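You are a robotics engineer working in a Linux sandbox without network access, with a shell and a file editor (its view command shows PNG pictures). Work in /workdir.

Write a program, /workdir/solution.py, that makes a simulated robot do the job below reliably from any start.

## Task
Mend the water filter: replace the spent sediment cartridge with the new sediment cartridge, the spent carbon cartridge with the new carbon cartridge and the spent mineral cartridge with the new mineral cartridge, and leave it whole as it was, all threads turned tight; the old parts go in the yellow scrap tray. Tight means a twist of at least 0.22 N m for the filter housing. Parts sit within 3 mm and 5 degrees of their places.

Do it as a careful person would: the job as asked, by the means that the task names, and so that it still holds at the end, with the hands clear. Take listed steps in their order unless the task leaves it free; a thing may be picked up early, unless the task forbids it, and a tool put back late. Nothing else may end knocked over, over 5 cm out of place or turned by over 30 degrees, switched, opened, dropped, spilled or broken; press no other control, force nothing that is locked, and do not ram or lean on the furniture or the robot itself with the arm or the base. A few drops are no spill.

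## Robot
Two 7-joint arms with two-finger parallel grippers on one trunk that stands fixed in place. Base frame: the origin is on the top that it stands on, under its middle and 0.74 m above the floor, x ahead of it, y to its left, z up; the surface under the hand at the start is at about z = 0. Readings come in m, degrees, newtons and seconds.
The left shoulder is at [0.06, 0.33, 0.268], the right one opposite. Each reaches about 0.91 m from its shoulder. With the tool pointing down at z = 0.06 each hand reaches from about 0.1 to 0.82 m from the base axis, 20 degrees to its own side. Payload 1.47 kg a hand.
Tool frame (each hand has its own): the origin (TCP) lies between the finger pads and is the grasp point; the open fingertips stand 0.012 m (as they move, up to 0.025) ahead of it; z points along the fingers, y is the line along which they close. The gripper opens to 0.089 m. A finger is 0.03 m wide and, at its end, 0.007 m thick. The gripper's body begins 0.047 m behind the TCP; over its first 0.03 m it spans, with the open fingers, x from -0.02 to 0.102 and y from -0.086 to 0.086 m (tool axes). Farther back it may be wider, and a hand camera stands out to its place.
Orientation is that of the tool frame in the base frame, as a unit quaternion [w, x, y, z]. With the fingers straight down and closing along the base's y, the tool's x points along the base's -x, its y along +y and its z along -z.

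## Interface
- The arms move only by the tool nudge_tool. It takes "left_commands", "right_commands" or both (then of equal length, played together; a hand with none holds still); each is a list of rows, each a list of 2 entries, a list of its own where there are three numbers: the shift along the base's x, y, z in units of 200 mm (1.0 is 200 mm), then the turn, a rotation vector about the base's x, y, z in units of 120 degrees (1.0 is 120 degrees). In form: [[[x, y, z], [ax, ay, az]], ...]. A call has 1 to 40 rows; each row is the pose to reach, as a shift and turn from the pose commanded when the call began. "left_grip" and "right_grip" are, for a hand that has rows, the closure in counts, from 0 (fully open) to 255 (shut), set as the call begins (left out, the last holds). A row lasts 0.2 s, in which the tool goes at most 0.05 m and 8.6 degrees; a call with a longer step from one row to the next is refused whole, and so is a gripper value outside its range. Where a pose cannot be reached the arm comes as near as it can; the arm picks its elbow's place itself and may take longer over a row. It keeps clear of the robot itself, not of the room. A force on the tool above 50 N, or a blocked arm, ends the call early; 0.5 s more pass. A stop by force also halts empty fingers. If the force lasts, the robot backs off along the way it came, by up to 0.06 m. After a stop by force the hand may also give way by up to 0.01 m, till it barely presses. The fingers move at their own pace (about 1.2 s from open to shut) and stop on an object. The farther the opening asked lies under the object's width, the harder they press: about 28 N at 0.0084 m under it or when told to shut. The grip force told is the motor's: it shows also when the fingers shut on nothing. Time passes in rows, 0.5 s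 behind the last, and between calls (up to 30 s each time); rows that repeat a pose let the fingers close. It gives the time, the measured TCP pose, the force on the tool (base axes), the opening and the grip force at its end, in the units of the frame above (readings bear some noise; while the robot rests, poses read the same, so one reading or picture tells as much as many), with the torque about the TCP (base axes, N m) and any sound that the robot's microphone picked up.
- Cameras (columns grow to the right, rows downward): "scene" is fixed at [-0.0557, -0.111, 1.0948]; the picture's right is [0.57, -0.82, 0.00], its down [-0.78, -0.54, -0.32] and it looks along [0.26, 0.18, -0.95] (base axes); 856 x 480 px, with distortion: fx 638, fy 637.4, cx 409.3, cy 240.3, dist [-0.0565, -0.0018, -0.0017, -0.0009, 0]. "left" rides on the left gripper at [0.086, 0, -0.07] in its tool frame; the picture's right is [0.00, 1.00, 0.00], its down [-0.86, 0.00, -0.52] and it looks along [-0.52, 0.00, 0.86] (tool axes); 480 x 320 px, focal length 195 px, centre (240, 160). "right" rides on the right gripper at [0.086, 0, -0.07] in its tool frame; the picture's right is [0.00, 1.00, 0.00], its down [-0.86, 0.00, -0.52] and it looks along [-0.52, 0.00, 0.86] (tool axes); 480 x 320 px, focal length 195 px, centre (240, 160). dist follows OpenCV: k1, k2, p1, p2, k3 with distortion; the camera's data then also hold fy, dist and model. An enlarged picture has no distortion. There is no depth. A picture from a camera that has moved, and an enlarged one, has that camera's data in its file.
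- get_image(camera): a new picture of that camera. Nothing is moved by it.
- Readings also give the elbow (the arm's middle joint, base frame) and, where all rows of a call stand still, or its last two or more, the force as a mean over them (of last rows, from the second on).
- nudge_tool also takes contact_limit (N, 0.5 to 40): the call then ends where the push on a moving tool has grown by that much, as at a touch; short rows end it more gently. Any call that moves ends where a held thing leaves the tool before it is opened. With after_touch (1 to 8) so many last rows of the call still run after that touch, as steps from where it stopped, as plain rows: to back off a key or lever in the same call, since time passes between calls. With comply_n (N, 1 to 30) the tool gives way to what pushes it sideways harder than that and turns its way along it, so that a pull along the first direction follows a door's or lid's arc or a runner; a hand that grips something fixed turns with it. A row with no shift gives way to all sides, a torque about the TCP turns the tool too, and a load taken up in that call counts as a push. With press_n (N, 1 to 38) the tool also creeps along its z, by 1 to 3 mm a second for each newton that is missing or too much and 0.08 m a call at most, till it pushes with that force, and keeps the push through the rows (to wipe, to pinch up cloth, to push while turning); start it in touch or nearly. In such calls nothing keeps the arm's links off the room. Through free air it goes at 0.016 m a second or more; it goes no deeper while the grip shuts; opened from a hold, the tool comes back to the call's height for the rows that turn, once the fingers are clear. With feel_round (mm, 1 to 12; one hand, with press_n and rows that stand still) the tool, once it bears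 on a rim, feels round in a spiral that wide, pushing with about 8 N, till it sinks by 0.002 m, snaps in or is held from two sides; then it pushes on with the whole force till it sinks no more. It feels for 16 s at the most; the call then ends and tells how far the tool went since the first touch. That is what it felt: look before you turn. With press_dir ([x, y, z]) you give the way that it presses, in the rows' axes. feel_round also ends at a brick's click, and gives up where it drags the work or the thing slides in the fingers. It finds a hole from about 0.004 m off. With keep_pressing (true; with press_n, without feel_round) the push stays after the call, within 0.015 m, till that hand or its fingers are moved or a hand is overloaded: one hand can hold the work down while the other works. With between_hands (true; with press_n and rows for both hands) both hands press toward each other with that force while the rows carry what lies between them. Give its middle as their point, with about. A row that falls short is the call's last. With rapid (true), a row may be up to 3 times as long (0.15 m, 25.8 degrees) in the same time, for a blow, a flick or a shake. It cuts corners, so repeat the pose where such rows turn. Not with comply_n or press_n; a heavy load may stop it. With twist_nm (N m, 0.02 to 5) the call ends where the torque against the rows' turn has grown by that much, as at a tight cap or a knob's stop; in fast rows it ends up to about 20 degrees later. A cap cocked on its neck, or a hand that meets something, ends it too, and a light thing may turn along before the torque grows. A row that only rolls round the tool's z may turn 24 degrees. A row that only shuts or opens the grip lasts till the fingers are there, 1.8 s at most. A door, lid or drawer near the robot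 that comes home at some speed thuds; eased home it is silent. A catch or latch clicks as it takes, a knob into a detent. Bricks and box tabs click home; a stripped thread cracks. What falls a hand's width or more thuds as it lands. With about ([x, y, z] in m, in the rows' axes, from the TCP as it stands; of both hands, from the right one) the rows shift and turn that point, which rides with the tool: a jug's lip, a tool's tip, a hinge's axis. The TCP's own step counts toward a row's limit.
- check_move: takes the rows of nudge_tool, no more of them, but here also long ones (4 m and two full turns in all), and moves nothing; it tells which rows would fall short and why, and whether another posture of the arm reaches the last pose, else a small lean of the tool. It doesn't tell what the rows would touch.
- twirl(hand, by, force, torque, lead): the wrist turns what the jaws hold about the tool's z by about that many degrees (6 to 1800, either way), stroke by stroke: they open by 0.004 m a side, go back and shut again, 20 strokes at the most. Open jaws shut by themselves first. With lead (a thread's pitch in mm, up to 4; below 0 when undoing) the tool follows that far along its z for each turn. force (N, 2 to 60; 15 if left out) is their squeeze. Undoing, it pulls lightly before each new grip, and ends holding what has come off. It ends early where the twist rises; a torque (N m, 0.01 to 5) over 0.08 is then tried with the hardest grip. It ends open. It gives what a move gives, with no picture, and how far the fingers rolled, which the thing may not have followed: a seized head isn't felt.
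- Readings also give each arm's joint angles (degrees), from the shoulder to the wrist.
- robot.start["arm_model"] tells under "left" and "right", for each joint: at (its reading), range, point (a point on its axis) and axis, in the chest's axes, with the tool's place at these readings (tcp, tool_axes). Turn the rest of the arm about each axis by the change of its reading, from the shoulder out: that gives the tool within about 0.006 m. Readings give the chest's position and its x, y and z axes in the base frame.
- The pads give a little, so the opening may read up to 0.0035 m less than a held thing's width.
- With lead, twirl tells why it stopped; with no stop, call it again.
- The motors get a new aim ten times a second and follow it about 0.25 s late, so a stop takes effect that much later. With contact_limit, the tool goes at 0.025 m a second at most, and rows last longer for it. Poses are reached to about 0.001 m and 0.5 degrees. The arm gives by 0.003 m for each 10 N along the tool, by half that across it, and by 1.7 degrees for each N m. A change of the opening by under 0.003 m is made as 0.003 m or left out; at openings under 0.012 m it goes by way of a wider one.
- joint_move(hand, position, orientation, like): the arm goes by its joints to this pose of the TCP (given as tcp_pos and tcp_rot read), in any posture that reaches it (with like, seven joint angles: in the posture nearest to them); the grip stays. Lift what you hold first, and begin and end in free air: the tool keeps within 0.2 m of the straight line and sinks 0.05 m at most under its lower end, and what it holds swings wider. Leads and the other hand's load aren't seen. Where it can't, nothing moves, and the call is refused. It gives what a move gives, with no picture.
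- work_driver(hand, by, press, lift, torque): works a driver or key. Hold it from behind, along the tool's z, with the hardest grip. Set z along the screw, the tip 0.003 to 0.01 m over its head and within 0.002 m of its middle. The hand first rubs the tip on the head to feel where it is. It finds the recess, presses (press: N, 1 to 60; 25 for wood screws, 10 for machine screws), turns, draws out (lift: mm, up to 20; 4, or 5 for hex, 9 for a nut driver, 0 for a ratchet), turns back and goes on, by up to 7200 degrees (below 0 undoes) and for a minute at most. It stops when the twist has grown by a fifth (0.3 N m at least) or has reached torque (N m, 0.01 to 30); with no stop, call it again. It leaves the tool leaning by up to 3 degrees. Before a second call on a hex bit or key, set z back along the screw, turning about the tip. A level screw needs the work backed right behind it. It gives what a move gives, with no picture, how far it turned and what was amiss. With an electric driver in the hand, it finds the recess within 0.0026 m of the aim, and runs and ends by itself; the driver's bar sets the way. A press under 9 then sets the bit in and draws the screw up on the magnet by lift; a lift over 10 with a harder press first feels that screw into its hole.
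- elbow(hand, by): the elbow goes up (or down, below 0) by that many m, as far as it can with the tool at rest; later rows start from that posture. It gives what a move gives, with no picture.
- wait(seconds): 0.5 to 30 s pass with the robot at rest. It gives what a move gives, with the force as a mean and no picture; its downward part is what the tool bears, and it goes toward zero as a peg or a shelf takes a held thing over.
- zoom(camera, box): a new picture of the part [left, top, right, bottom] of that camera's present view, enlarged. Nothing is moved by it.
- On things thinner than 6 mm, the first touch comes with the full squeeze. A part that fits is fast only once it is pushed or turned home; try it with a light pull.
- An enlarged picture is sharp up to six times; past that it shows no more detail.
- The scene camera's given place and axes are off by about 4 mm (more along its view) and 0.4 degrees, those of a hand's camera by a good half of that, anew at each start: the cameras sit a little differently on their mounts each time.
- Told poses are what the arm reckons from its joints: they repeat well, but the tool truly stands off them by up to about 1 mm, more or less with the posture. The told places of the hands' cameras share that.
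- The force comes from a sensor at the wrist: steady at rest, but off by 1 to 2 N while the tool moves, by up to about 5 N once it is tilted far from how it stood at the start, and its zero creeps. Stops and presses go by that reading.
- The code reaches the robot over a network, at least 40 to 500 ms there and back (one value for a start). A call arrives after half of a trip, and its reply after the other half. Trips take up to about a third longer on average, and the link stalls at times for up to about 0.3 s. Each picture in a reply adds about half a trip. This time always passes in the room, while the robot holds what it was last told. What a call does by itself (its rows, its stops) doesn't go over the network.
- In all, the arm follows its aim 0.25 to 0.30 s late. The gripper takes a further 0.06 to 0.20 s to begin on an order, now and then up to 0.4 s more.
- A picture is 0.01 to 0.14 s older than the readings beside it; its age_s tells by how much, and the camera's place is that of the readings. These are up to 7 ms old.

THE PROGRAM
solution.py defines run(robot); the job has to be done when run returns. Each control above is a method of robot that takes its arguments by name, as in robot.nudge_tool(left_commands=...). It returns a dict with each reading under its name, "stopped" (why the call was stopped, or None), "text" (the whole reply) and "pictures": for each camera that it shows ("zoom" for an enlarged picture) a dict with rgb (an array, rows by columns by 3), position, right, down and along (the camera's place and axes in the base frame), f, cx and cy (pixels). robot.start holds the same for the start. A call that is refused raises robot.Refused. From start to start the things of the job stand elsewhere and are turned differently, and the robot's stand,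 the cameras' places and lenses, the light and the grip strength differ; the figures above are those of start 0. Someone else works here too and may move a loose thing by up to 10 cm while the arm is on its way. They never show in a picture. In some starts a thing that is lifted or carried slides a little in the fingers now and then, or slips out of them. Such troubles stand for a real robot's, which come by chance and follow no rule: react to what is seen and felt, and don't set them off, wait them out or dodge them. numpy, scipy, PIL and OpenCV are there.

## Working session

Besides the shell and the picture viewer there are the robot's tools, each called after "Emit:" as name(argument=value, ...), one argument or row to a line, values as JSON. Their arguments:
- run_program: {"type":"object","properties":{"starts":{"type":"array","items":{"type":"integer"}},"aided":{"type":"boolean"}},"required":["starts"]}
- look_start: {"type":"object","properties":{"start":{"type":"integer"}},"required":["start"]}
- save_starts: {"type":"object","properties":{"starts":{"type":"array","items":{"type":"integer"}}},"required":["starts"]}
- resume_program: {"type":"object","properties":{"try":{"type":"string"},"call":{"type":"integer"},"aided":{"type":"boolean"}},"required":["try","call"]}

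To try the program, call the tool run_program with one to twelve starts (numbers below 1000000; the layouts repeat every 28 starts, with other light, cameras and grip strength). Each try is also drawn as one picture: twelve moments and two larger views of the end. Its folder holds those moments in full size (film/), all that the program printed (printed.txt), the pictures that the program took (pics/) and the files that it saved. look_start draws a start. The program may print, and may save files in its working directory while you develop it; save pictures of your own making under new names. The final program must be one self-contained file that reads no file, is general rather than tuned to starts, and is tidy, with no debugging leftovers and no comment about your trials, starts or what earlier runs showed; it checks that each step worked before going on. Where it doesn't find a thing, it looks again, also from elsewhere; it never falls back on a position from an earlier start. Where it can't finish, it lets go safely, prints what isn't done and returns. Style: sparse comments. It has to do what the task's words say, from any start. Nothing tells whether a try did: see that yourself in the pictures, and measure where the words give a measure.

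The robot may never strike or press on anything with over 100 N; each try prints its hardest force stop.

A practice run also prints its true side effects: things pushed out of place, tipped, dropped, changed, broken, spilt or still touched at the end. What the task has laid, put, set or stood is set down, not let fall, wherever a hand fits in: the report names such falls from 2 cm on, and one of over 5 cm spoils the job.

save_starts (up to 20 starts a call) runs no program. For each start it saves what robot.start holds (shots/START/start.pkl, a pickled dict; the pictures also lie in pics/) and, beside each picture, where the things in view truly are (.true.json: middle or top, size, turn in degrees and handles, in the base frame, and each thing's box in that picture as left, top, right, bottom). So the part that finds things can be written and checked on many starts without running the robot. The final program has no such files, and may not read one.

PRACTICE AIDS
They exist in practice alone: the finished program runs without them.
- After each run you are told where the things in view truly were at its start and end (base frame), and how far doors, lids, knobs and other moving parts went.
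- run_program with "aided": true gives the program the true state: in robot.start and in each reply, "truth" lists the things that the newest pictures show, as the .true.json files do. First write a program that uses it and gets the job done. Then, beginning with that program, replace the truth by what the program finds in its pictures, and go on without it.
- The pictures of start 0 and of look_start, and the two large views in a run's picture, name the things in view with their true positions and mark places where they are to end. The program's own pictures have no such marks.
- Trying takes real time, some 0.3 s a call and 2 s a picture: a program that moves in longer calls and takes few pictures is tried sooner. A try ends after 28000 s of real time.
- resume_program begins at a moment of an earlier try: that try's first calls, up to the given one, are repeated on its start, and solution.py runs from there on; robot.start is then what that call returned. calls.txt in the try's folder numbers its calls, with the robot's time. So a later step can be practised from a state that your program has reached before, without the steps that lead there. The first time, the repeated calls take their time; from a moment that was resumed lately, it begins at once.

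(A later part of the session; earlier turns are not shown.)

Emit:
run_program(
  starts=[0,1,2,4,6,7,16,19],
  aided=true,
)

```text
start 0: the program ran to its end; ended at 819 s after 399 calls; force stops 20, the hardest at 84 N; side effects: none; picture: runs/019_start0/film.png
truly, at the start (base frame, m): new sediment cartridge middle [0.275, 0.272, 0.05], turned 168.0 degrees; new carbon cartridge middle [0.204, 0.124, 0.05], turned 22.0 degrees; new mineral cartridge middle [0.156, 0.258, 0.05], turned -35.0 degrees; filter housing middle [0.32, 0.08, 0.091], turned -90.0 degrees; filter housing middle [0.32, -0.02, 0.091], turned -90.0 degrees; filter housing middle [0.32, -0.12, 0.091], turned -90.0 degrees; spent sediment cartridge middle [0.32, 0.08, 0.08], turned -90.0 degrees; spent carbon cartridge middle [0.32, -0.02, 0.08], turned -90.0 degrees; spent mineral cartridge middle [0.32, -0.12, 0.08], turned -90.0 degrees; yellow scrap tray top [0.344, -0.37, 0.004], turned -100.0 degrees; water filter leaflet middle [0.575, 0.017, 0.133], turned -104.0 degrees; water filter base middle [0.32, -0.04, 0.088], turned -90.0 degrees; yellow scrap tray middle [0.344, -0.37, 0.018], turned -100.0 degrees; mill top board middle [0.31, 0.39, 0.017], turned -90.0 degrees
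truly, at the end (base frame, m): new sediment cartridge middle [0.319, 0.08, 0.08], turned 163.0 degrees; new carbon cartridge middle [0.204, 0.124, 0.05], turned 22.0 degrees; new mineral cartridge middle [0.156, 0.258, 0.05], turned -35.0 degrees; filter housing middle [0.126, -0.081, 0.029], turned 95.0 degrees; filter housing middle [0.32, -0.02, 0.091], turned -90.0 degrees; filter housing middle [0.32, -0.12, 0.091], turned -90.0 degrees; spent sediment cartridge middle [0.343, -0.4, 0.054], turned 152.0 degrees; spent carbon cartridge middle [0.32, -0.02, 0.08], turned -90.0 degrees; spent mineral cartridge middle [0.32, -0.12, 0.08], turned -90.0 degrees; yellow scrap tray top [0.346, -0.377, 0.004], turned -101.0 degrees
S 134 sediment ho ([0.367, 0.266, 0.034], 85) ok; S 205 spent sedim ([0.493, -0.223, 0.02], 90) ok; S 283 spent sedim ([0.29, -0.536, 0.05], 180) BAD; EVENT 322.3 right stopped in row 1 (right hand): the held thing left the tool; the comma
S 345 spent sedim ([0.275, -0.536, 0.05], 180) BAD; S 371 spent sedim ([0.275, -0.536, 0.05], 180) BAD; S 444 spent sedim ([0.339, -0.546, 0.02], 90) ok; S 520 spent sedim ([0.321, -0.552, 0.05], 0) ok; S 549 spent sedim ([0.321, -0.552, 0.05], 0) ok; EVENT 623.5 left stopped in row 9 (left hand): the held thing left the tool; the comman
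S 641 new sedimen ([0.274, 0.272, 0.05], 0) ok; S 740 sediment ho ([0.16, 0.0, 0.061], 0) ok; S 787 sediment ho ([0.126, -0.081, 0.029], 90) ok; Stopped: time
Not done: the spent carbon cartridge is not in the tray; the spent mineral cartridge is not in the tray; the new carbon cartridge is not in its place; the new mineral cartridge is not in its place; the sediment housing is not tightened on a new cartridge; the carbon housing is not tightened on a new cartridge; the mineral housing is not tightened on a new cartridge
elbow -0.4242 time 818.5

start 1: the program ran to its end; ended at 228 s after 139 calls; force stops 0; side effects: none; picture: runs/019_start1/film.png
truly, at the start (base frame, m): new sediment cartridge middle [0.246, 0.369, 0.05], turned -92.0 degrees; new carbon cartridge middle [0.318, 0.338, 0.05], turned -86.0 degrees; new mineral cartridge middle [0.076, 0.128, 0.05], turned 125.0 degrees; filter housing middle [0.22, 0.23, 0.091], turned -90.0 degrees; filter housing middle [0.22, 0.13, 0.091], turned -90.0 degrees; filter housing middle [0.22, 0.03, 0.091], turned -90.0 degrees; spent sediment cartridge middle [0.22, 0.23, 0.08], turned -90.0 degrees; spent carbon cartridge middle [0.22, 0.13, 0.08], turned -90.0 degrees; spent mineral cartridge middle [0.22, 0.03, 0.08], turned -90.0 degrees; yellow scrap tray top [0.303, -0.212, 0.004], turned -82.0 degrees; water filter leaflet middle [0.517, 0.22, 0.133], turned -81.0 degrees; water filter base middle [0.22, 0.11, 0.088], turned -90.0 degrees; yellow scrap tray middle [0.303, -0.212, 0.018], turned -82.0 degrees; spindle bridge middle [0.325, 0.57, 0.01], turned -90.0 degrees; mill top board middle [0.21, 0.54, 0.017], turned -90.0 degrees
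truly, at the end (base frame, m): new sediment cartridge middle [0.221, 0.229, 0.08], turned -160.0 degrees; new carbon cartridge middle [0.318, 0.338, 0.05], turned -86.0 degrees; new mineral cartridge middle [0.076, 0.128, 0.05], turned 125.0 degrees; filter housing middle [0.347, 0.229, 0.029], turned 115.0 degrees; filter housing middle [0.22, 0.13, 0.091], turned -90.0 degrees; filter housing middle [0.22, 0.03, 0.091], turned -90.0 degrees; spent sediment cartridge middle [0.36, -0.171, 0.054], turned -102.0 degrees; spent carbon cartridge middle [0.22, 0.13, 0.08], turned -90.0 degrees; spent mineral cartridge middle [0.22, 0.03, 0.08], turned -90.0 degrees; yellow scrap tray top [0.303, -0.212, 0.004], turned -82.0 degrees
S 113 sediment ho ([0.347, 0.229, 0.029], 90) BAD; S 192 new sedimen ([0.24, 0.338, 0.05], 0) ok; Stopped: no way to take the sediment housing
Not done: the spent carbon cartridge is not in the tray; the spent mineral cartridge is not in the tray; the new carbon cartridge is not in its place; the new mineral cartridge is not in its place; the sediment housing is not tightened on a new cartridge; the carbon housing is not tightened on a new cartridge; the mineral housing is not tightened on a new cartridge
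elbow -0.3341 time 227.9

start 2: the program ran to its end; ended at 215 s after 108 calls; force stops 0; side effects: filter sediment old was dropped, not set down; picture: runs/019_start2/film.png
truly, at the start (base frame, m): new sediment cartridge middle [0.325, -0.009, 0.05], turned 114.0 degrees; new carbon cartridge middle [0.139, 0.017, 0.05], turned -46.0 degrees; new mineral cartridge middle [0.193, -0.315, 0.05], turned -34.0 degrees; filter housing middle [0.32, -0.12, 0.091], turned -90.0 degrees; filter housing middle [0.32, -0.22, 0.091], turned -90.0 degrees; filter housing middle [0.32, -0.32, 0.091], turned -90.0 degrees; spent sediment cartridge middle [0.32, -0.12, 0.08], turned -90.0 degrees; spent carbon cartridge middle [0.32, -0.22, 0.08], turned -90.0 degrees; spent mineral cartridge middle [0.32, -0.32, 0.08], turned -90.0 degrees; yellow scrap tray middle [0.244, -0.517, 0.018], turned -88.0 degrees; water filter base middle [0.32, -0.24, 0.088], turned -90.0 degrees; water filter leaflet middle [0.632, -0.237, 0.133], turned -84.0 degrees; spindle bridge middle [0.425, 0.22, 0.01], turned -90.0 degrees; mill top board middle [0.31, 0.19, 0.017], turned -90.0 degrees
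truly, at the end (base frame, m): new sediment cartridge middle [0.325, -0.009, 0.05], turned 114.0 degrees; new carbon cartridge middle [0.139, 0.017, 0.05], turned -46.0 degrees; new mineral cartridge middle [0.188, -0.314, 0.05], turned -35.0 degrees; filter housing middle [0.408, 0.054, 0.029], turned 160.0 degrees; filter housing middle [0.32, -0.22, 0.091], turned -90.0 degrees; filter housing middle [0.32, -0.32, 0.091], turned -90.0 degrees; spent sediment cartridge middle [0.232, -0.319, 0.02], turned -172.0 degrees; spent carbon cartridge middle [0.32, -0.22, 0.08], turned -90.0 degrees; spent mineral cartridge middle [0.32, -0.32, 0.08], turned -90.0 degrees; yellow scrap tray top [0.244, -0.517, 0.004], turned -88.0 degrees
S 126 sediment ho ([0.408, 0.054, 0.029], 90) ok; S 196 spent sedim ([0.232, -0.319, 0.02], 90) ok; Stopped: no way to take the spent sediment cartridge
Not done: the spent sediment cartridge is not in the tray; the spent carbon cartridge is not in the tray; the spent mineral cartridge is not in the tray; the new sediment cartridge is not in its place; the new carbon cartridge is not in its place; the new mineral cartridge is not in its place; the sediment housing is not tightened on a new cartridge; the carbon housing is not tightened on a new cartridge; the mineral housing is not tightened on a new cartridge
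elbow -0.4201 time 214.6

start 4: the program ran to its end; ended at 171 s after 104 calls; force stops 0; side effects: filter sediment old was dropped, not set down; picture: runs/019_start4/film.png
truly, at the start (base frame, m): new sediment cartridge middle [0.207, 0.341, 0.05], turned 113.0 degrees; new carbon cartridge middle [0.197, 0.119, 0.05], turned 22.0 degrees; new mineral cartridge middle [0.435, 0.165, 0.05], turned 138.0 degrees; filter housing middle [0.32, 0.18, 0.091], turned -90.0 degrees; filter housing middle [0.32, 0.08, 0.091], turned -90.0 degrees; filter housing middle [0.32, -0.02, 0.091], turned -90.0 degrees; spent sediment cartridge middle [0.32, 0.18, 0.08], turned -90.0 degrees; spent carbon cartridge middle [0.32, 0.08, 0.08], turned -90.0 degrees; spent mineral cartridge middle [0.32, -0.02, 0.08], turned -90.0 degrees; yellow scrap tray top [0.371, -0.242, 0.004], turned -83.0 degrees; water filter leaflet middle [0.601, -0.036, 0.133], turned -90.0 degrees; mill top board middle [0.31, 0.49, 0.017], turned -90.0 degrees; water filter base middle [0.32, 0.06, 0.088], turned -90.0 degrees; yellow scrap tray middle [0.371, -0.242, 0.018], turned -83.0 degrees; spindle bridge middle [0.425, 0.52, 0.01], turned -90.0 degrees; mill back wall middle [0.29, 0.595, 0.031], turned 0.0 degrees
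truly, at the end (base frame, m): new sediment cartridge middle [0.207, 0.341, 0.05], turned 113.0 degrees; new carbon cartridge middle [0.197, 0.119, 0.05], turned 22.0 degrees; new mineral cartridge middle [0.435, 0.165, 0.05], turned 138.0 degrees; filter housing middle [0.478, 0.237, 0.029], turned 88.0 degrees; filter housing middle [0.32, 0.08, 0.091], turned -90.0 degrees; filter housing middle [0.32, -0.02, 0.091], turned -90.0 degrees; spent sediment cartridge middle [0.448, -0.118, 0.02], turned 87.0 degrees; spent carbon cartridge middle [0.32, 0.08, 0.08], turned -90.0 degrees; spent mineral cartridge middle [0.32, -0.02, 0.08], turned -90.0 degrees; yellow scrap tray top [0.371, -0.242, 0.004], turned -83.0 degrees
S 107 sediment ho ([0.478, 0.237, 0.029], 90) ok; S 156 spent sedim ([0.448, -0.118, 0.02], 90) ok; Stopped: no way to take the spent sediment cartridge
Not done: the spent sediment cartridge is not in the tray; the spent carbon cartridge is not in the tray; the spent mineral cartridge is not in the tray; the new sediment cartridge is not in its place; the new carbon cartridge is not in its place; the new mineral cartridge is not in its place; the sediment housing is not tightened on a new cartridge; the carbon housing is not tightened on a new cartridge; the mineral housing is not tightened on a new cartridge
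elbow -0.375 time 170.7

start 6: the program ran to its end; ended at 272 s after 164 calls; force stops 11, the hardest at 80 N; side effects: none; picture: runs/019_start6/film.png
truly, at the start (base frame, m): new sediment cartridge middle [0.155, 0.241, 0.05], turned 95.0 degrees; new carbon cartridge middle [0.44, 0.023, 0.05], turned 89.0 degrees; new mineral cartridge middle [0.381, 0.191, 0.05], turned 27.0 degrees; filter housing middle [0.32, 0.08, 0.091], turned -90.0 degrees; filter housing middle [0.32, -0.02, 0.091], turned -90.0 degrees; filter housing middle [0.32, -0.12, 0.091], turned -90.0 degrees; spent sediment cartridge middle [0.32, 0.08, 0.08], turned -90.0 degrees; spent carbon cartridge middle [0.32, -0.02, 0.08], turned -90.0 degrees; spent mineral cartridge middle [0.32, -0.12, 0.08], turned -90.0 degrees; yellow scrap tray top [0.28, -0.351, 0.004], turned -80.0 degrees; water filter base middle [0.32, -0.04, 0.088], turned -90.0 degrees; yellow scrap tray middle [0.28, -0.351, 0.018], turned -80.0 degrees; mill top board middle [0.31, 0.39, 0.017], turned -90.0 degrees; water filter leaflet middle [0.639, -0.092, 0.133], turned -87.0 degrees; spindle bridge middle [0.425, 0.42, 0.01], turned -90.0 degrees
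truly, at the end (base frame, m): new sediment cartridge middle [0.153, 0.244, 0.05], turned 104.0 degrees; new carbon cartridge middle [0.44, 0.023, 0.05], turned 89.0 degrees; new mineral cartridge middle [0.381, 0.191, 0.05], turned 27.0 degrees; filter housing middle [0.243, 0.291, 0.029], turned 88.0 degrees; filter housing middle [0.32, -0.02, 0.091], turned -90.0 degrees; filter housing middle [0.32, -0.12, 0.091], turned -90.0 degrees; spent sediment cartridge middle [0.294, -0.538, 0.02], turned -124.0 degrees; spent carbon cartridge middle [0.32, -0.02, 0.08], turned -90.0 degrees; spent mineral cartridge middle [0.32, -0.12, 0.08], turned -90.0 degrees; yellow scrap tray top [0.28, -0.358, 0.004], turned -81.0 degrees
S 113 sediment ho ([0.243, 0.291, 0.029], 90) BAD; S 169 spent sedim ([0.278, -0.27, 0.047], 52) BAD; S 232 spent sedim ([0.294, -0.538, 0.02], 90) ok; S 252 spent sedim ([0.294, -0.538, 0.02], 90) ok; Stopped: no way to take the spent sediment cartridge
Not done: the spent sediment cartridge is not in the tray; the spent carbon cartridge is not in the tray; the spent mineral cartridge is not in the tray; the new sediment cartridge is not in its place; the new carbon cartridge is not in its place; the new mineral cartridge is not in its place; the sediment housing is not tightened on a new cartridge; the carbon housing is not tightened on a new cartridge; the mineral housing is not tightened on a new cartridge
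elbow -0.4389 time 272.1

start 7: the program ran to its end; ended at 226 s after 148 calls; force stops 0; side effects: none; picture: runs/019_start7/film.png
truly, at the start (base frame, m): new sediment cartridge middle [0.213, -0.186, 0.05], turned -153.0 degrees; new carbon cartridge middle [0.423, -0.292, 0.05], turned -104.0 degrees; new mineral cartridge middle [0.417, -0.151, 0.05], turned 70.0 degrees; filter housing middle [0.32, -0.12, 0.091], turned -90.0 degrees; filter housing middle [0.32, -0.22, 0.091], turned -90.0 degrees; filter housing middle [0.32, -0.32, 0.091], turned -90.0 degrees; spent sediment cartridge middle [0.32, -0.12, 0.08], turned -90.0 degrees; spent carbon cartridge middle [0.32, -0.22, 0.08], turned -90.0 degrees; spent mineral cartridge middle [0.32, -0.32, 0.08], turned -90.0 degrees; water filter leaflet middle [0.58, -0.303, 0.133], turned -84.0 degrees; yellow scrap tray middle [0.195, -0.541, 0.018], turned -72.0 degrees; water filter base middle [0.32, -0.24, 0.088], turned -90.0 degrees; mill top board middle [0.31, 0.19, 0.017], turned -90.0 degrees
truly, at the end (base frame, m): new sediment cartridge middle [0.218, -0.183, 0.02], turned 164.0 degrees; new carbon cartridge middle [0.423, -0.292, 0.05], turned -104.0 degrees; new mineral cartridge middle [0.417, -0.151, 0.05], turned 70.0 degrees; filter housing middle [0.113, -0.115, 0.029], turned -143.0 degrees; filter housing middle [0.32, -0.22, 0.091], turned -90.0 degrees; filter housing middle [0.32, -0.32, 0.091], turned -90.0 degrees; spent sediment cartridge middle [0.137, -0.591, 0.054], turned 151.0 degrees; spent carbon cartridge middle [0.32, -0.22, 0.08], turned -90.0 degrees; spent mineral cartridge middle [0.32, -0.32, 0.08], turned -90.0 degrees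; yellow scrap tray top [0.195, -0.541, 0.004], turned -72.0 degrees
S 102 sediment ho ([0.113, -0.115, 0.029], 90) BAD; S 145 spent sedim ([0.268, -0.252, 0.08], 0) ok; S 213 new sedimen ([0.218, -0.183, 0.02], 90) ok; Stopped: no way to take the new sediment cartridge
Not done: the spent carbon cartridge is not in the tray; the spent mineral cartridge is not in the tray; the new sediment cartridge is not in its place; the new carbon cartridge is not in its place; the new mineral cartridge is not in its place; the sediment housing is not tightened on a new cartridge; the carbon housing is not tightened on a new cartridge; the mineral housing is not tightened on a new cartridge
elbow -0.479 time 226.2

start 16: the program ran to its end; ended at 350 s after 181 calls; force stops 0; side effects: filter sediment old was dropped, not set down; picture: runs/019_start16/film.png
truly, at the start (base frame, m): new sediment cartridge middle [0.317, 0.167, 0.05], turned 20.0 degrees; new carbon cartridge middle [0.115, -0.012, 0.05], turned -93.0 degrees; new mineral cartridge middle [0.549, 0.09, 0.05], turned -178.0 degrees; filter housing middle [0.32, -0.02, 0.091], turned -90.0 degrees; filter housing middle [0.32, -0.12, 0.091], turned -90.0 degrees; filter housing middle [0.32, -0.22, 0.091], turned -90.0 degrees; spent sediment cartridge middle [0.32, -0.02, 0.08], turned -90.0 degrees; spent carbon cartridge middle [0.32, -0.12, 0.08], turned -90.0 degrees; spent mineral cartridge middle [0.32, -0.22, 0.08], turned -90.0 degrees; yellow scrap tray top [0.25, -0.443, 0.004], turned -104.0 degrees; water filter base middle [0.32, -0.14, 0.088], turned -90.0 degrees; yellow scrap tray middle [0.25, -0.443, 0.018], turned -104.0 degrees; mill top board middle [0.31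, 0.29, 0.017], turned -90.0 degrees; spindle bridge middle [0.425, 0.32, 0.01], turned -90.0 degrees; water filter leaflet middle [0.613, -0.198, 0.133], turned -87.0 degrees; mill back wall middle [0.29, 0.395, 0.031], turned 0.0 degrees
truly, at the end (base frame, m): new sediment cartridge middle [0.321, -0.021, 0.08], turned -88.0 degrees; new carbon cartridge middle [0.114, -0.012, 0.05], turned -93.0 degrees; new mineral cartridge middle [0.549, 0.09, 0.05], turned -178.0 degrees; filter housing middle [0.186, -0.032, 0.029], turned 33.0 degrees; filter housing middle [0.32, -0.12, 0.091], turned -90.0 degrees; filter housing middle [0.32, -0.22, 0.091], turned -90.0 degrees; spent sediment cartridge middle [0.305, -0.497, 0.054], turned -179.0 degrees; spent carbon cartridge middle [0.32, -0.12, 0.08], turned -90.0 degrees; spent mineral cartridge middle [0.32, -0.22, 0.08], turned -90.0 degrees; yellow scrap tray top [0.25, -0.443, 0.004], turned -104.0 degrees
S 122 sediment ho ([0.186, -0.032, 0.029], 90) ok; S 189 spent sedim ([0.305, -0.497, 0.054], 0) ok; S 236 new sedimen ([0.394, 0.159, 0.02], 90) ok; S 307 new sedimen ([0.415, 0.11, 0.05], 0) ok; Stopped: no way to take the sediment housing
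Not done: the spent carbon cartridge is not in the tray; the spent mineral cartridge is not in the tray; the new carbon cartridge is not in its place; the new mineral cartridge is not in its place; the sediment housing is not tightened on a new cartridge; the carbon housing is not tightened on a new cartridge; the mineral housing is not tightened on a new cartridge
elbow -0.5519 time 349.4

start 19: the program ran to its end; ended at 401 s after 212 calls; force stops 0; side effects: none; picture: runs/019_start19/film.png
truly, at the start (base frame, m): new sediment cartridge middle [0.171, 0.142, 0.05], turned -112.0 degrees; new carbon cartridge middle [0.356, 0.341, 0.05], turned 49.0 degrees; new mineral cartridge middle [0.461, 0.388, 0.05], turned -61.0 degrees; filter housing middle [0.32, 0.18, 0.091], turned -90.0 degrees; filter housing middle [0.32, 0.08, 0.091], turned -90.0 degrees; filter housing middle [0.32, -0.02, 0.091], turned -90.0 degrees; spent sediment cartridge middle [0.32, 0.18, 0.08], turned -90.0 degrees; spent carbon cartridge middle [0.32, 0.08, 0.08], turned -90.0 degrees; spent mineral cartridge middle [0.32, -0.02, 0.08], turned -90.0 degrees; yellow scrap tray top [0.305, -0.237, 0.004], turned -102.0 degrees; water filter base middle [0.32, 0.06, 0.088], turned -90.0 degrees; water filter leaflet middle [0.626, 0.027, 0.133], turned -96.0 degrees; yellow scrap tray middle [0.305, -0.237, 0.018], turned -102.0 degrees; mill top board middle [0.31, 0.49, 0.017], turned -90.0 degrees; spindle bridge middle [0.425, 0.52, 0.01], turned -90.0 degrees; mill back wall middle [0.29, 0.595, 0.031], turned 0.0 degrees
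truly, at the end (base frame, m): 
S 116 sediment ho ([0.316, 0.29, 0.029], 90) ok; S 158 spent sedim ([0.488, 0.0, 0.02], 90) ok; S 228 spent sedim None BAD; S 241 spent sedim None BAD; S 272 spent sedim None BAD; S 330 new sedimen None BAD; S 344 new sedimen None BAD; S 375 new sedimen None BAD; Stopped: cannot find the new sediment cartridge
Not done: the spent sediment cartridge is not in the tray; the spent carbon cartridge is not in the tray; the spent mineral cartridge is not in the tray; the new sediment cartridge is not in its place; the new carbon cartridge is not in its place; the new mineral cartridge is not in its place; the sediment housing is not tightened on a new cartridge; the carbon housing is not tightened on a new cartridge; the mineral housing is not tightened on a new cartridge
elbow -0.365 time 401.0
```

```bash
cd /workdir && cat build.sh && wc -l src/* && cat src/a_head.py src/b_hand.py src/c_room.py
```

```text
#!/bin/bash
# usage: build.sh [extra files appended]
cd /workdir; cat src/a_head.py src/b_hand.py src/c_room.py src/d_see.py src/e_job.py "$@" > solution.py; python3 -c "import ast;ast.parse(open('solution.py').read())"; wc -l solution.py
   19 src/a_head.py
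  218 src/b_hand.py
   31 src/c_room.py
  300 src/d_see.py
   27 src/dev_jm.py
  238 src/dev_job.py
   17 src/dev_profile.py
   23 src/dev_survey.py
  590 src/e_job.py
   55 src/z_dev.py
   47 src/z_drop.py
 1565 total
"""Replace the three cartridges of the water filter and scrap the spent ones."""
from collections import namedtuple
from functools import cached_property
from itertools import permutations, product

import cv2
import numpy as np
from scipy import ndimage, optimize
from scipy.spatial.transform import Rotation

# rings are the circles on a part's top; it is gripped depth below the top.
Shape = namedtuple("Shape", "radius height depth rings")
CARTRIDGE = Shape(0.0215, 0.100, 0.016, (0.0212, 0.007))
HOUSING = Shape(0.029, 0.122, 0.010, (0.0285,))
STAGES = ("sediment", "carbon", "mineral")
DECK = 0.030
SEAT_SPACING = 0.100
TRAY_HALF, TRAY_RIM, TRAY_FLOOR = (0.110, 0.070), 0.035, 0.004


# ---------------------------------------------------------------- hands

# yaw turns the downward tool about z and is not wrapped; pitch raises the camera's side.
Pose = namedtuple("Pose", "pos yaw pitch")
FULL_GAP = 0.0889
HOVER = 0.23
UPPER_ARM, FOREARM, WRIST_ASIDE, WRIST_BEHIND = 0.2977, 0.351, 0.076, 0.247


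def pose(x, y, z, yaw, pitch=0.0):
    return Pose(np.array([x, y, z], float), float(yaw), float(pitch))


def at_height(p, z):
    return pose(p.pos[0], p.pos[1], z, p.yaw, p.pitch)


def raised(p, by):
    return at_height(p, p.pos[2] + by)


def turn_of(p):
    return Rotation.from_euler("ZY", [p.yaw, 180.0 + p.pitch], degrees=True)


def wrap(angle):
    return (angle + 180.0) % 360.0 - 180.0


def heading(angle):
    return np.array([np.cos(np.radians(angle)), np.sin(np.radians(angle))])


def angle_of(v):
    return np.degrees(np.arctan2(v[1], v[0]))


def dist(a, b):
    return float(np.linalg.norm(np.subtract(a, b)))


class Hand:
    """One arm. Its twist (yaw less the bearing from its column) stays clear of the wrist's ends."""

    def __init__(self, robot, name):
        self.robot, self.name = robot, name
        self.side = 1.0 if name == "left" else -1.0
        self.model = robot.start["arm_model"][name]
        self.chest = np.array(robot.start["chest position"])
        self.column = np.array(self.model["point"][0][:2])
        self.side_room = 0.3 if name == "left" else 0.005
        self.lens = Lens()
        self.reply = robot.start
        self.pose = self.measured()
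        self.resting = False

    def read(self, key):
        return np.array(self.reply[f"{self.name}_{key}"], float)

    @property
    def gap(self):
        return float(self.read("finger_gap"))

    @property
    def slipped(self):
        return "left the tool" in (self.reply.get("stopped") or "")

    def bearing(self, xy):
        return angle_of(np.asarray(xy)[:2] - self.column)

    def radius(self, xy):
        return dist(np.asarray(xy)[:2], self.column)

    def aim(self, xy, z, twist, pitch=0.0):
        return pose(xy[0], xy[1], z, self.bearing(xy) + self.side * twist, pitch)

    def measured(self):
        pos, (w, x, y, z) = self.read("tcp_pos"), self.read("tcp_rot")
        axes = Rotation.from_quat([x, y, z, w]).as_matrix()
        yaw = angle_of(axes[:2, 1]) - 90.0
        near = self.aim(pos, 0.0, 180.0 + self.read("joint angles")[6]).yaw
        pitch = np.degrees(np.arctan2(axes[2, 0], -axes[2, 2]))
        return Pose(pos, near + wrap(yaw - near), pitch)

    def look(self, box=None):
        reply = self.robot.zoom(camera=self.name, box=box) if box else self.robot.get_image(camera=self.name)
        return View(reply["pictures"]["zoom" if box else self.name], self.gap, self.lens, turn_of(self.pose))

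    def rows(self, poses):
        back = turn_of(self.pose).inv()
        return [[((p.pos - self.pose.pos) / 0.2).tolist(),
                 ((turn_of(p) * back).as_rotvec(degrees=True) / 120.0).tolist()] for p in poses]

    def play(self, poses, gap=None, **options):
        """Sends poses as rows; False if the hand was stopped or fell short."""
        self.resting = False
        if gap is not None:
            options[f"{self.name}_grip"] = int(round(255 * (1 - min(gap, FULL_GAP) / FULL_GAP)))
        for i in range(0, len(poses), 40):
            part = poses[i:i + 40]
            self.reply = self.robot.nudge_tool(**{f"{self.name}_commands": self.rows(part)}, **options)
            now = self.measured()
            if self.reply["stopped"] or dist(now.pos, part[-1].pos) > 0.006:
                self.pose = now
                return False
            self.pose = part[-1]
        return True

    def move(self, *stops, step=0.035, turn=8.0, **options):
        """Goes through the stops in straight lines, easing in and out."""
        points = np.array([[*p.pos, p.yaw, p.pitch] for p in (self.pose, *stops)])
        legs = np.diff(points, axis=0)
        cost = np.maximum(np.linalg.norm(legs[:, :3], axis=1) / step, np.hypot(legs[:, 3], legs[:, 4]) / turn)
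        marks = np.concatenate([[0.0], np.cumsum(cost + 1e-9)])
        count = int(np.ceil(marks[-1])) + 2
        pace = np.minimum(1.0, np.minimum(np.arange(1, count + 1), np.arange(count, 0, -1)) / 2.5)
        pace = pace if pace.sum() >= marks[-1] else np.insert(pace, count // 2, 1.0)
        times = np.cumsum(pace) / pace.sum() * marks[-1]
        path = np.column_stack([np.interp(times, marks, c) for c in points.T])
        return self.play([pose(*row) for row in path], **options)

    def feel_down(self, goal, limit):
        """Sinks until it touches; returns how far above the goal it ends."""
        if not self.move(goal, contact_limit=limit) and self.pose.pos[2] > goal.pos[2] + 0.008 and not self.slipped:
            self.move(goal, contact_limit=limit)
        return self.pose.pos[2] - goal.pos[2]

    def grip(self, gap):
        self.play([self.pose], gap=gap)
        return self.gap

    def roll(self, yaw, gap, step=22.0, **options):
        """Sets the fingers, then turns about the tool's own axis."""
        count = int(np.ceil(abs(yaw - self.pose.yaw) / step))
        yaws = np.linspace(self.pose.yaw, yaw, count + 1)
        return self.play([Pose(self.pose.pos, y, 0.0) for y in yaws], gap=gap, **options)

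    def links(self, angles):
        """Tool position, tool rotation and elbow position at these joint angles."""
        points = np.array([self.model["tcp"], self.model["point"][3]])
        axes = np.array(self.model["tool_axes"]).T
        turns = np.radians(angles - self.model["at"])[:, None] * self.model["axis"]
        for j, turn in reversed(list(enumerate(Rotation.from_rotvec(turns).as_matrix()))):
            moved = slice(0, 2 if j < 3 else 1)
            points[moved] = (points[moved] - self.model["point"][j]) @ turn.T + self.model["point"][j]
            axes = turn @ axes
        return points[0] + self.chest, axes, points[1] + self.chest

    def strain(self, p):
        """How awkward a pose is: infinite out of reach, or where the elbow could meet a wall at the side."""
        wrist = p.pos - turn_of(p).apply([0.0, 0.0, WRIST_BEHIND])
        radius, rise = self.radius(wrist), wrist[2] - self.chest[2]
        span = np.hypot(radius - WRIST_ASIDE, rise)
        folded = max(0.0, 0.175 - span)
        if radius < 0.152 or span > 0.643 or (folded and self.side_room < 0.3):
            return np.inf
        bend = np.arccos(np.clip((UPPER_ARM ** 2 + span ** 2 - FOREARM ** 2) / (2 * UPPER_ARM * span), -1.0, 1.0))
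        elbow = UPPER_ARM * np.cos(np.arctan2(rise, radius - WRIST_ASIDE) + bend)
        spare = self.side_room - self.side * elbow * heading(self.bearing(wrist))[1]
        if spare < 0.0:
            return np.inf
        return 0.02 * max(0.0, radius - 0.45) + 0.2 * max(0.0, 0.18 - radius) + 0.1 * (folded + max(0.0, 0.06 - spare))

    def postures(self, goal):
        """Joint angles for the pose, those first whose way there keeps the elbow off a wall at the side."""
        axes, start = turn_of(goal).as_matrix(), self.read("joint angles")
        bearing = self.bearing(goal.pos - WRIST_BEHIND * axes[:, 2])
        roll = self.side * (goal.yaw - bearing) - 180.0
        low, high = np.array(self.model["range"]).T

        def miss(angles, swivel):
            pos, now, _ = self.links(angles)
            return np.concatenate([300 * (pos - goal.pos), 40 * (now - axes).ravel(), [angles[2] - swivel]])

        found = []
        for swivel in (0.0, 12.0, 24.0, 40.0):
            guess = [-self.side * bearing - swivel, -30.0, swivel, 120.0, 0.0, 85.0, roll]
            fit = optimize.least_squares(miss, guess, args=(swivel,), method="lm", max_nfev=300)
            if fit.cost < 0.05 and np.all((low < fit.x) & (fit.x < high)):
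                out = max(self.side * (self.links(q)[2][1] - self.column[1]) for q in np.linspace(start, fit.x, 5)[2:])
                found.append((max(0.0, out - self.side_room), fit.x))
        found.sort(key=lambda f: f[0])
        return [angles for out, angles in found if out < found[0][0] + 0.02]

    def swing(self, goal):
        self.resting = False
        x, y, z, w = turn_of(goal).as_quat()
        for angles in self.postures(goal):
            try:
                self.reply = self.robot.joint_move(hand=self.name, position=goal.pos.tolist(),
                                                   orientation=[w, x, y, z], like=angles.tolist())
            except self.robot.Refused:
                continue
            if self.reply["stopped"]:
                self.pose = self.measured()
                return False
            self.pose = goal
            return True
        return False

    def travel(self, goal):
        """Rises clear of everything on the table and swings over to the goal."""
        if self.pose.pos[2] < HOVER - 0.005 and not self.move(at_height(self.pose, HOVER)):
            return False
        return self.swing(goal)

    def reaches(self, goal):
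        try:
            text = self.robot.check_move(**{f"{self.name}_commands": self.rows([goal])})["text"]
        except self.robot.Refused:
            return False
        return "short" not in text or "another posture of the arm reaches" in text

    def rest(self):
        if not self.resting:
            out = np.degrees(np.arcsin(min(self.side_room / 0.27, 0.75)))
            self.resting = self.travel(self.aim(self.column + 0.27 * heading(self.side * out), 0.58, 180.0))

# ---------------------------------------------------------------- clearance

# An upright obstacle: in plan, all that lies within radius of the line from a to b.
Post = namedtuple("Post", "a b radius top")
MAST = [Post((0.0, 0.0), (-0.1, 0.0), 0.052, 0.12), Post((-0.02, 0.0), (-0.08, 0.0), 0.035, 1.0)]


def gripper_points(p, gap):
    s = gap / 2
    corner = [(0.015, s + 0.007, 0.022), (0.015, s + 0.015, 0.012), (0.015, s + 0.017, -0.022),
              (0.008, s + 0.033, -0.039), (0.008, s + 0.049, -0.054), (0.022, 0.05, -0.048),
              (0.022, 0.02, -0.048), (0.035, 0.035, -0.16), (0.05, 0.05, -0.22), (0.06, 0.06, -0.28)]
    camera = [(0.075, -0.078), (0.1, -0.066), (0.113, -0.09), (0.055, -0.1), (-0.057, -0.082)]
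    points = [(i * x, j * y, z) for x, y, z in corner for i in (-1, 1) for j in (-1, 1)]
    points += [(x, y, z) for x, z in camera for y in (-0.02, 0.0, 0.02)]
    return p.pos + turn_of(p).apply(points)


def beside(xy, post):
    a, line = np.asarray(post.a), np.subtract(post.b, post.a)
    along = np.clip((xy - a) @ line / (line @ line + 1e-12), 0.0, 1.0)
    return np.linalg.norm(xy - a - along[..., None] * line, axis=-1) - post.radius


def clearance(points, posts):
    least = points[:, 2].min()
    for post in posts:
        side, above = beside(points[:, :2], post), points[:, 2] - post.top
        least = min(least, np.where(np.minimum(side, above) > 0, np.hypot(side, above), np.maximum(side, above)).min())
    return least
```

```bash
cd /workdir && cat src/d_see.py
```

```text
# ---------------------------------------------------------------- seeing

UP = np.array([0.0, 0.0, 1.0])


class Grid:
    """A patch of the table's plan; rows run along x and columns along y."""

    def __init__(self, low, high, step):
        self.low, self.step = np.array(low, float), step
        self.xy = np.stack(np.meshgrid(*(np.arange(a, b, step) for a, b in zip(low, high)), indexing="ij"), axis=-1)

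    @classmethod
    def round(cls, xy, reach, step):
        return cls(np.subtract(xy, reach), np.add(xy, reach), step)

    def at(self, z):
        return np.dstack([self.xy, np.full(self.xy.shape[:2], z)])

    def value(self, image, xy):
        return ndimage.map_coordinates(image, ((np.atleast_2d(xy) - self.low) / self.step).T, order=1, mode="nearest")

    def peaks(self, score, least):
        top = (score == ndimage.maximum_filter(score, int(0.03 / self.step))) & (score > least)
        return sorted(zip(score[top], self.xy[top]), key=lambda peak: -peak[0])


def hue(tones):
    return -np.diff(tones, axis=-1)


def slopes(tones):
    return cv2.Sobel(tones, -1, 0, 1, scale=0.125) + 1j * cv2.Sobel(tones, -1, 1, 0, scale=0.125)


def edge_field(tones, blur, soft):
    """Edges as complex numbers: the angle is twice the normal's, the size saturates at 1."""
    field = (slopes(cv2.GaussianBlur(tones, (0, 0), blur)) ** 2).mean(axis=2)
    return field / (np.abs(field) + soft ** 2)


class Lens:
    """What is learnt about a hand's camera: its offset along the tool's axes and the table's hue in it."""

    def __init__(self):
        self.offset, self.table = np.zeros(3), None


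class View:
    def __init__(self, picture, gap, lens, turn):
        self.rgb, self.gap, self.lens = picture["rgb"], gap, lens
        self.eye = np.array(picture["position"], float) + turn.apply(lens.offset)
        self.axes = np.array([picture["right"], picture["down"], picture["along"]], float)
        self.f, self.centre = picture["f"], np.array([picture["cx"], picture["cy"]])
        self.tones = np.log(self.rgb.astype(np.float32) + 12.0)

    @cached_property
    def edges(self):
        field = edge_field(self.tones, 1.0, 0.025) if self.f < 250 else edge_field(self.tones, 1.6, 0.012)
        return np.dstack([field.real, field.imag]).astype(np.float32)

    @cached_property
    def cover(self):
        """Per pixel: whether it shows the bare table, and whether it shows the yellow tray."""
        tones = cv2.GaussianBlur(self.tones, (0, 0), 1.2)
        red, yellow = np.moveaxis(hue(tones) - self.lens.table, -1, 0)
        even = (tones[..., 1] > np.log(50.0)) & (np.abs(slopes(tones[..., 1])) < 0.05)
        bare = (np.abs(red) < 0.09) & (np.abs(yellow) < 0.13) & even
        return np.dstack([bare, (yellow > 0.35) & (red < 0.22)]).astype(np.float32)

    def project(self, points):
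        """Pixels of the points, and which of them are in the picture and clear of the fingers."""
        local = (points - self.eye) @ self.axes.T
        ray = local[..., :2] / np.maximum(local[..., 2:], 1e-3)
        uv = self.centre + self.f * ray - 0.5
        inside = np.all((uv > 1) & (uv < np.array(self.rgb.shape[1::-1]) - 2), axis=-1)
        free = (ray[..., 1] < 0.13) | ((np.abs(ray[..., 0]) < self.gap / 0.23) & (ray[..., 1] < 0.7))
        return uv.astype(np.float32), inside & free

    def sample(self, image, points):
        uv, seen = self.project(points)
        return cv2.remap(image, uv, None, cv2.INTER_LINEAR, borderMode=cv2.BORDER_REPLICATE), seen

    def trust(self, points):
        """How much this view counts at the points: most where it looks straight down."""
        sight = points - self.eye
        return (sight[..., 2] ** 2 / np.sum(sight ** 2, axis=-1)) ** 2


def table_hue(views):
    points = Grid((0.05, -0.45), (0.5, 0.35), 0.01).at(0.0)
    return np.median(np.concatenate([hue(t[seen]) for t, seen in (v.sample(v.tones, points) for v in views)]), axis=0)


def cover_votes(views, points):
    total = weight = 0.0
    for view in views:
        cover, seen = view.sample(view.cover, points)
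        trust = (seen * view.trust(points))[..., None]
        total, weight = total + trust * cover, weight + trust
    return np.moveaxis(total / (weight + 0.03), -1, 0)


def find_tray(views, grid):
    """Score, middle and the bearing of the long side."""
    bare, yellow = cover_votes(views, grid.at(TRAY_RIM / 2))
    span = np.arange(-int(0.14 / grid.step), int(0.14 / grid.step) + 1) * grid.step
    offsets = span[:, None] + 1j * span
    angles, scores = np.arange(0.0, 180.0, 2.0), []
    for angle in angles:
        local = offsets * np.exp(-1j * np.radians(angle))
        inside = np.minimum(TRAY_HALF[0] - np.abs(local.real), TRAY_HALF[1] - np.abs(local.imag))
        kernel = np.clip(inside / grid.step + 0.5, 0.0, 1.0)
        scores.append(cv2.filter2D(yellow - bare, -1, kernel / kernel.sum(), borderType=cv2.BORDER_CONSTANT))
    best = np.max(scores)
    near = np.maximum(np.array(scores) - best + 0.02, 0.0)
    middle = np.tensordot(near.sum(axis=0), grid.xy, 2) / near.sum()
    return best, middle, np.angle(near.sum(axis=(1, 2)) @ np.exp(2j * np.radians(angles)), deg=True) / 2


def ring_response(field, radius):
    span = np.arange(-int(radius + 3), int(radius + 3) + 1)
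    place = span[:, None] + 1j * span
    kernel = np.exp(-0.5 * ((np.abs(place) - radius) / 0.6) ** 2)
    kernel = kernel / kernel.sum() * np.exp(2j * np.angle(place))
    return sum(cv2.filter2D(part(field).astype(np.float32), -1, part(kernel).astype(np.float32))
               for part in (np.real, np.imag))


def outline(eye, centres, axes, radius, length):
    """Points on the outlines of cylinders as the eye sees them, and the outline's way there."""
    centres, axes = centres[:, None], axes[:, None]
    along = np.sum((eye - centres) * axes, axis=-1, keepdims=True)
    out = eye - centres - along * axes
    far = np.linalg.norm(out, axis=-1, keepdims=True) + 1e-9
    out, across = out / far, np.cross(axes, out / far)
    graze = np.arccos(np.minimum(radius / far, 1.0))
    steps = np.linspace(-0.9, 0.9, 9)[:, None]
    points, ways = [], []
    for sign in (-1.0, 1.0):
        side = np.cos(graze) * out + sign * np.sin(graze) * across
        points.append(centres + radius * side + steps * length / 2 * axes)
        ways.append(np.broadcast_to(axes, points[-1].shape))
        angle = np.where(sign * along > length / 2, np.pi + steps * (np.pi - graze), steps * graze)
        points.append(centres + radius * (np.cos(angle) * out + np.sin(angle) * across) + sign * length / 2 * axes)
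        ways.append(np.cos(angle) * across - np.sin(angle) * out)
    return np.concatenate(points, axis=1), np.concatenate(ways, axis=1)


def edge_match(view, points, ways):
    """How well the picture's edges run along the ways at the points, and which points it shows."""
    field, seen = view.sample(view.edges, points)
    step = view.project(points + 0.002 * ways)[0] - view.project(points)[0]
    twice = 2 * np.arctan2(step[..., 0], -step[..., 1])
    return field[..., 1] * np.sin(twice) - field[..., 0] * np.cos(twice), seen


def outline_score(views, centres, axes, radius, length):
    total = weight = 0.0
    for view in views:
        match, seen = edge_match(view, *outline(view.eye, centres, axes, radius, length))
        trust = seen * view.trust(centres)[:, None]
        total, weight = total + (trust * match).mean(axis=1), weight + trust.mean(axis=1)
    return total / (weight + 0.15)


def top_face(views, xy, z):
    """The colour of a round top, and how uneven it is."""
    ring = np.array([[[*(xy + r * heading(a)), z] for a in range(0, 360, 20)] for r in (0.012, 0.016)])
    best = sorted((v for v in views if v.project(ring)[1].all()), key=lambda v: -v.trust(ring).mean())[:4]
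    if not best:
        return np.ones(3), 1.0
    tones = np.array([v.sample(v.tones, ring)[0].reshape(-1, 3) for v in best])
    return np.exp(np.median(tones, axis=(0, 1))), np.median(tones.std(axis=1).mean(axis=1))


def find_upright(views, grid, shape, foot):
    """Scores, places and top colours of what stands at this level in this shape, best first."""
    top = foot + shape.height
    points, total, weight = grid.at(top), 0.0, 0.0
    for view in views:
        tones, seen = view.sample(view.tones, points)
        field = edge_field(tones, 0.6, 0.02)
        trust = view.trust(points) * ndimage.minimum_filter(seen, int(1.6 * shape.radius / grid.step), mode="nearest")
        total += trust * np.mean([ring_response(field, r / grid.step) for r in shape.rings], axis=0)
        weight += trust
    found = []
    for rings, xy in grid.peaks(total / (weight + 0.15), 0.25)[:30]:
        middle = np.array([[*xy, top - shape.height / 2]])
        colour, uneven = top_face(views, xy, top)
        found.append((rings + outline_score(views, middle, UP[None], shape.radius, shape.height)[0] - 2 * uneven, xy, colour))
    return sorted(found, key=lambda f: -f[0])


def fit_top(view, xy, z, shape, reach=0.012):
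    """Score and exact place of a round top in an enlarged picture."""
    grid = Grid.round(xy, shape.radius + reach + 0.004, 0.0005)
    tones, seen = view.sample(view.tones, grid.at(z))
    field = edge_field(tones, 1.2, 0.015) * seen
    score = cv2.GaussianBlur(np.mean([ring_response(field, r / grid.step) for r in shape.rings], axis=0), (0, 0), 1.0)
    score[np.linalg.norm(grid.xy - xy, axis=-1) > reach] = 0.0
    near = np.maximum(score - 0.85 * score.max(), 1e-12)
    return score.max(), np.tensordot(near, grid.xy, 2) / near.sum()


def stage_of(colour):
    red, green, blue = colour
    if blue > 1.25 * red:
        return "mineral"
    if blue < 0.62 * red:
        return None
    return "carbon" if green < 88 else "sediment"


def top_height(view, p, shape):
    """Height over the tool of the top of what the fingers hold, by its far rim and its hole."""
    out = np.array([[*heading(a), 0.0] for a in np.arange(0.0, 360.0, 7.5)])
    heights = np.arange(-0.022, 0.03, 0.0005)
    tops = (p.pos + heights[:, None] * UP)[:, None]
    arcs = (out[out[:, :2] @ heading(p.yaw) > 0.3], out)
    score = np.mean([edge_match(view, tops + r * arc, np.cross(UP, arc))[0].mean(axis=1)
                     for r, arc in zip(shape.rings, arcs)], axis=0)
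    near = np.maximum(score - 0.9 * score.max(), 1e-12)
    return near @ heights / near.sum()


def collar_blueness(views, xy):
    hues = []
    for view in views:
        facing = angle_of(view.eye[:2] - xy)
        points = np.array([[[*(xy + 0.033 * heading(facing + a)), DECK + 0.01] for a in range(-60, 61, 15)]])
        tones, seen = view.sample(view.tones, points)
        if 0.06 < dist(view.eye[:2], xy) < 0.45:
            hues += list(tones[seen, 2] - tones[seen, 0])
    return np.mean(hues) if hues else 0.0


def find_seats(views, grid):
    """The three capped housings in their row, the one in the blue collar last."""
    caps = [xy for score, xy, _ in find_upright(views, grid, HOUSING, DECK)[:7] if score > 0.4]
    for first, middle, last in permutations(caps, 3):
        if abs(dist(first, last) - 2 * SEAT_SPACING) < 0.012 and dist((first + last) / 2, middle) < 0.008:
            return [first, middle, last][::1 if collar_blueness(views, last) > collar_blueness(views, first) else -1]
    return None


def lying_axes(yaws, slopes=0.0):
    yaws, slopes = np.broadcast_arrays(np.radians(yaws), np.radians(slopes))
    return np.column_stack([np.cos(yaws) * np.cos(slopes), np.sin(yaws) * np.cos(slopes), np.sin(slopes)])


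def fit_lying(views, centre, axis, shape):
    """Score, middle and axis of the lying cylinder that fits the views best near this one."""
    state = np.array([*centre, angle_of(axis), np.degrees(np.arcsin(axis[2]))])
    chance = np.random.default_rng(0)
    for k in range(14):
        trials = state + 0.86 ** k * chance.normal(size=(200, 5)) * [0.003, 0.003, 0.004, 3.0, 4.0]
        trials[0] = state
        scores = outline_score(views, trials[:, :3], lying_axes(trials[:, 3], trials[:, 4]), shape.radius, shape.height)
        state = trials[scores.argmax()]
    return scores.max(), state[:3], lying_axes([state[3]], state[4])[0]


def find_lying(views, places, shape):
    """Scores, middles, axes and colours of what lies at any of the places in this shape."""
    batches = np.array_split(np.column_stack([places, np.full(len(places), shape.radius)]), len(places) // 20000 + 1)
    batches = [batch[cover_votes(views, batch[None])[0, 0] < 0.7] for batch in batches]
    centres, axes = np.concatenate(batches), lying_axes(np.arange(0.0, 180.0, 9.0))
    scores = np.array([np.concatenate([outline_score(views, batch, np.tile(axis, (len(batch), 1)), shape.radius, shape.height)
                                       for batch in batches if len(batch)]) for axis in axes])
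    found, taken = [], []
    for i in np.argsort(-scores.max(axis=0))[:600]:
        if len(taken) < 10 and all(dist(centres[i], centre) > 0.02 for centre in taken):
            taken.append(centres[i])
            score, centre, axis = fit_lying(views, centres[i], axes[scores[:, i].argmax()], shape)
            body = (centre + np.linspace(-0.04, 0.04, 17)[:, None] * axis)[None]
            colour = np.exp(np.median([view.sample(view.tones, body)[0] for view in views], axis=(0, 1, 2)))
            found.append((1.5 * score, centre, axis, colour))
    return found


def end_tint(views, end, axis):
    """How much of the table's hue shows in an end of a lying housing; its cap lets none through."""
    across = np.cross(axis, UP)
    points = np.array([[end + a * across + b * UP for a in (-0.01, 0.0, 0.01) for b in np.linspace(-0.016, 0.016, 9)]])
    total = weight = 0.0
    for view in views:
        tones, seen = view.sample(view.tones, points)
        facing = seen * ((view.eye - end) @ axis / dist(view.eye, end)) ** 2
        total += np.sum(facing * (hue(tones) - view.lens.table).sum(axis=-1))
        weight += facing.sum()
    return total / (weight + 1e-6)


def unlike(colour, known):
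    if known is None:
        return 0.0
    ratio = np.log(colour / known)
    return max(0.0, np.linalg.norm(hue(ratio)) - 0.15) + 0.5 * max(0.0, abs(ratio.mean()) - 0.5)
```

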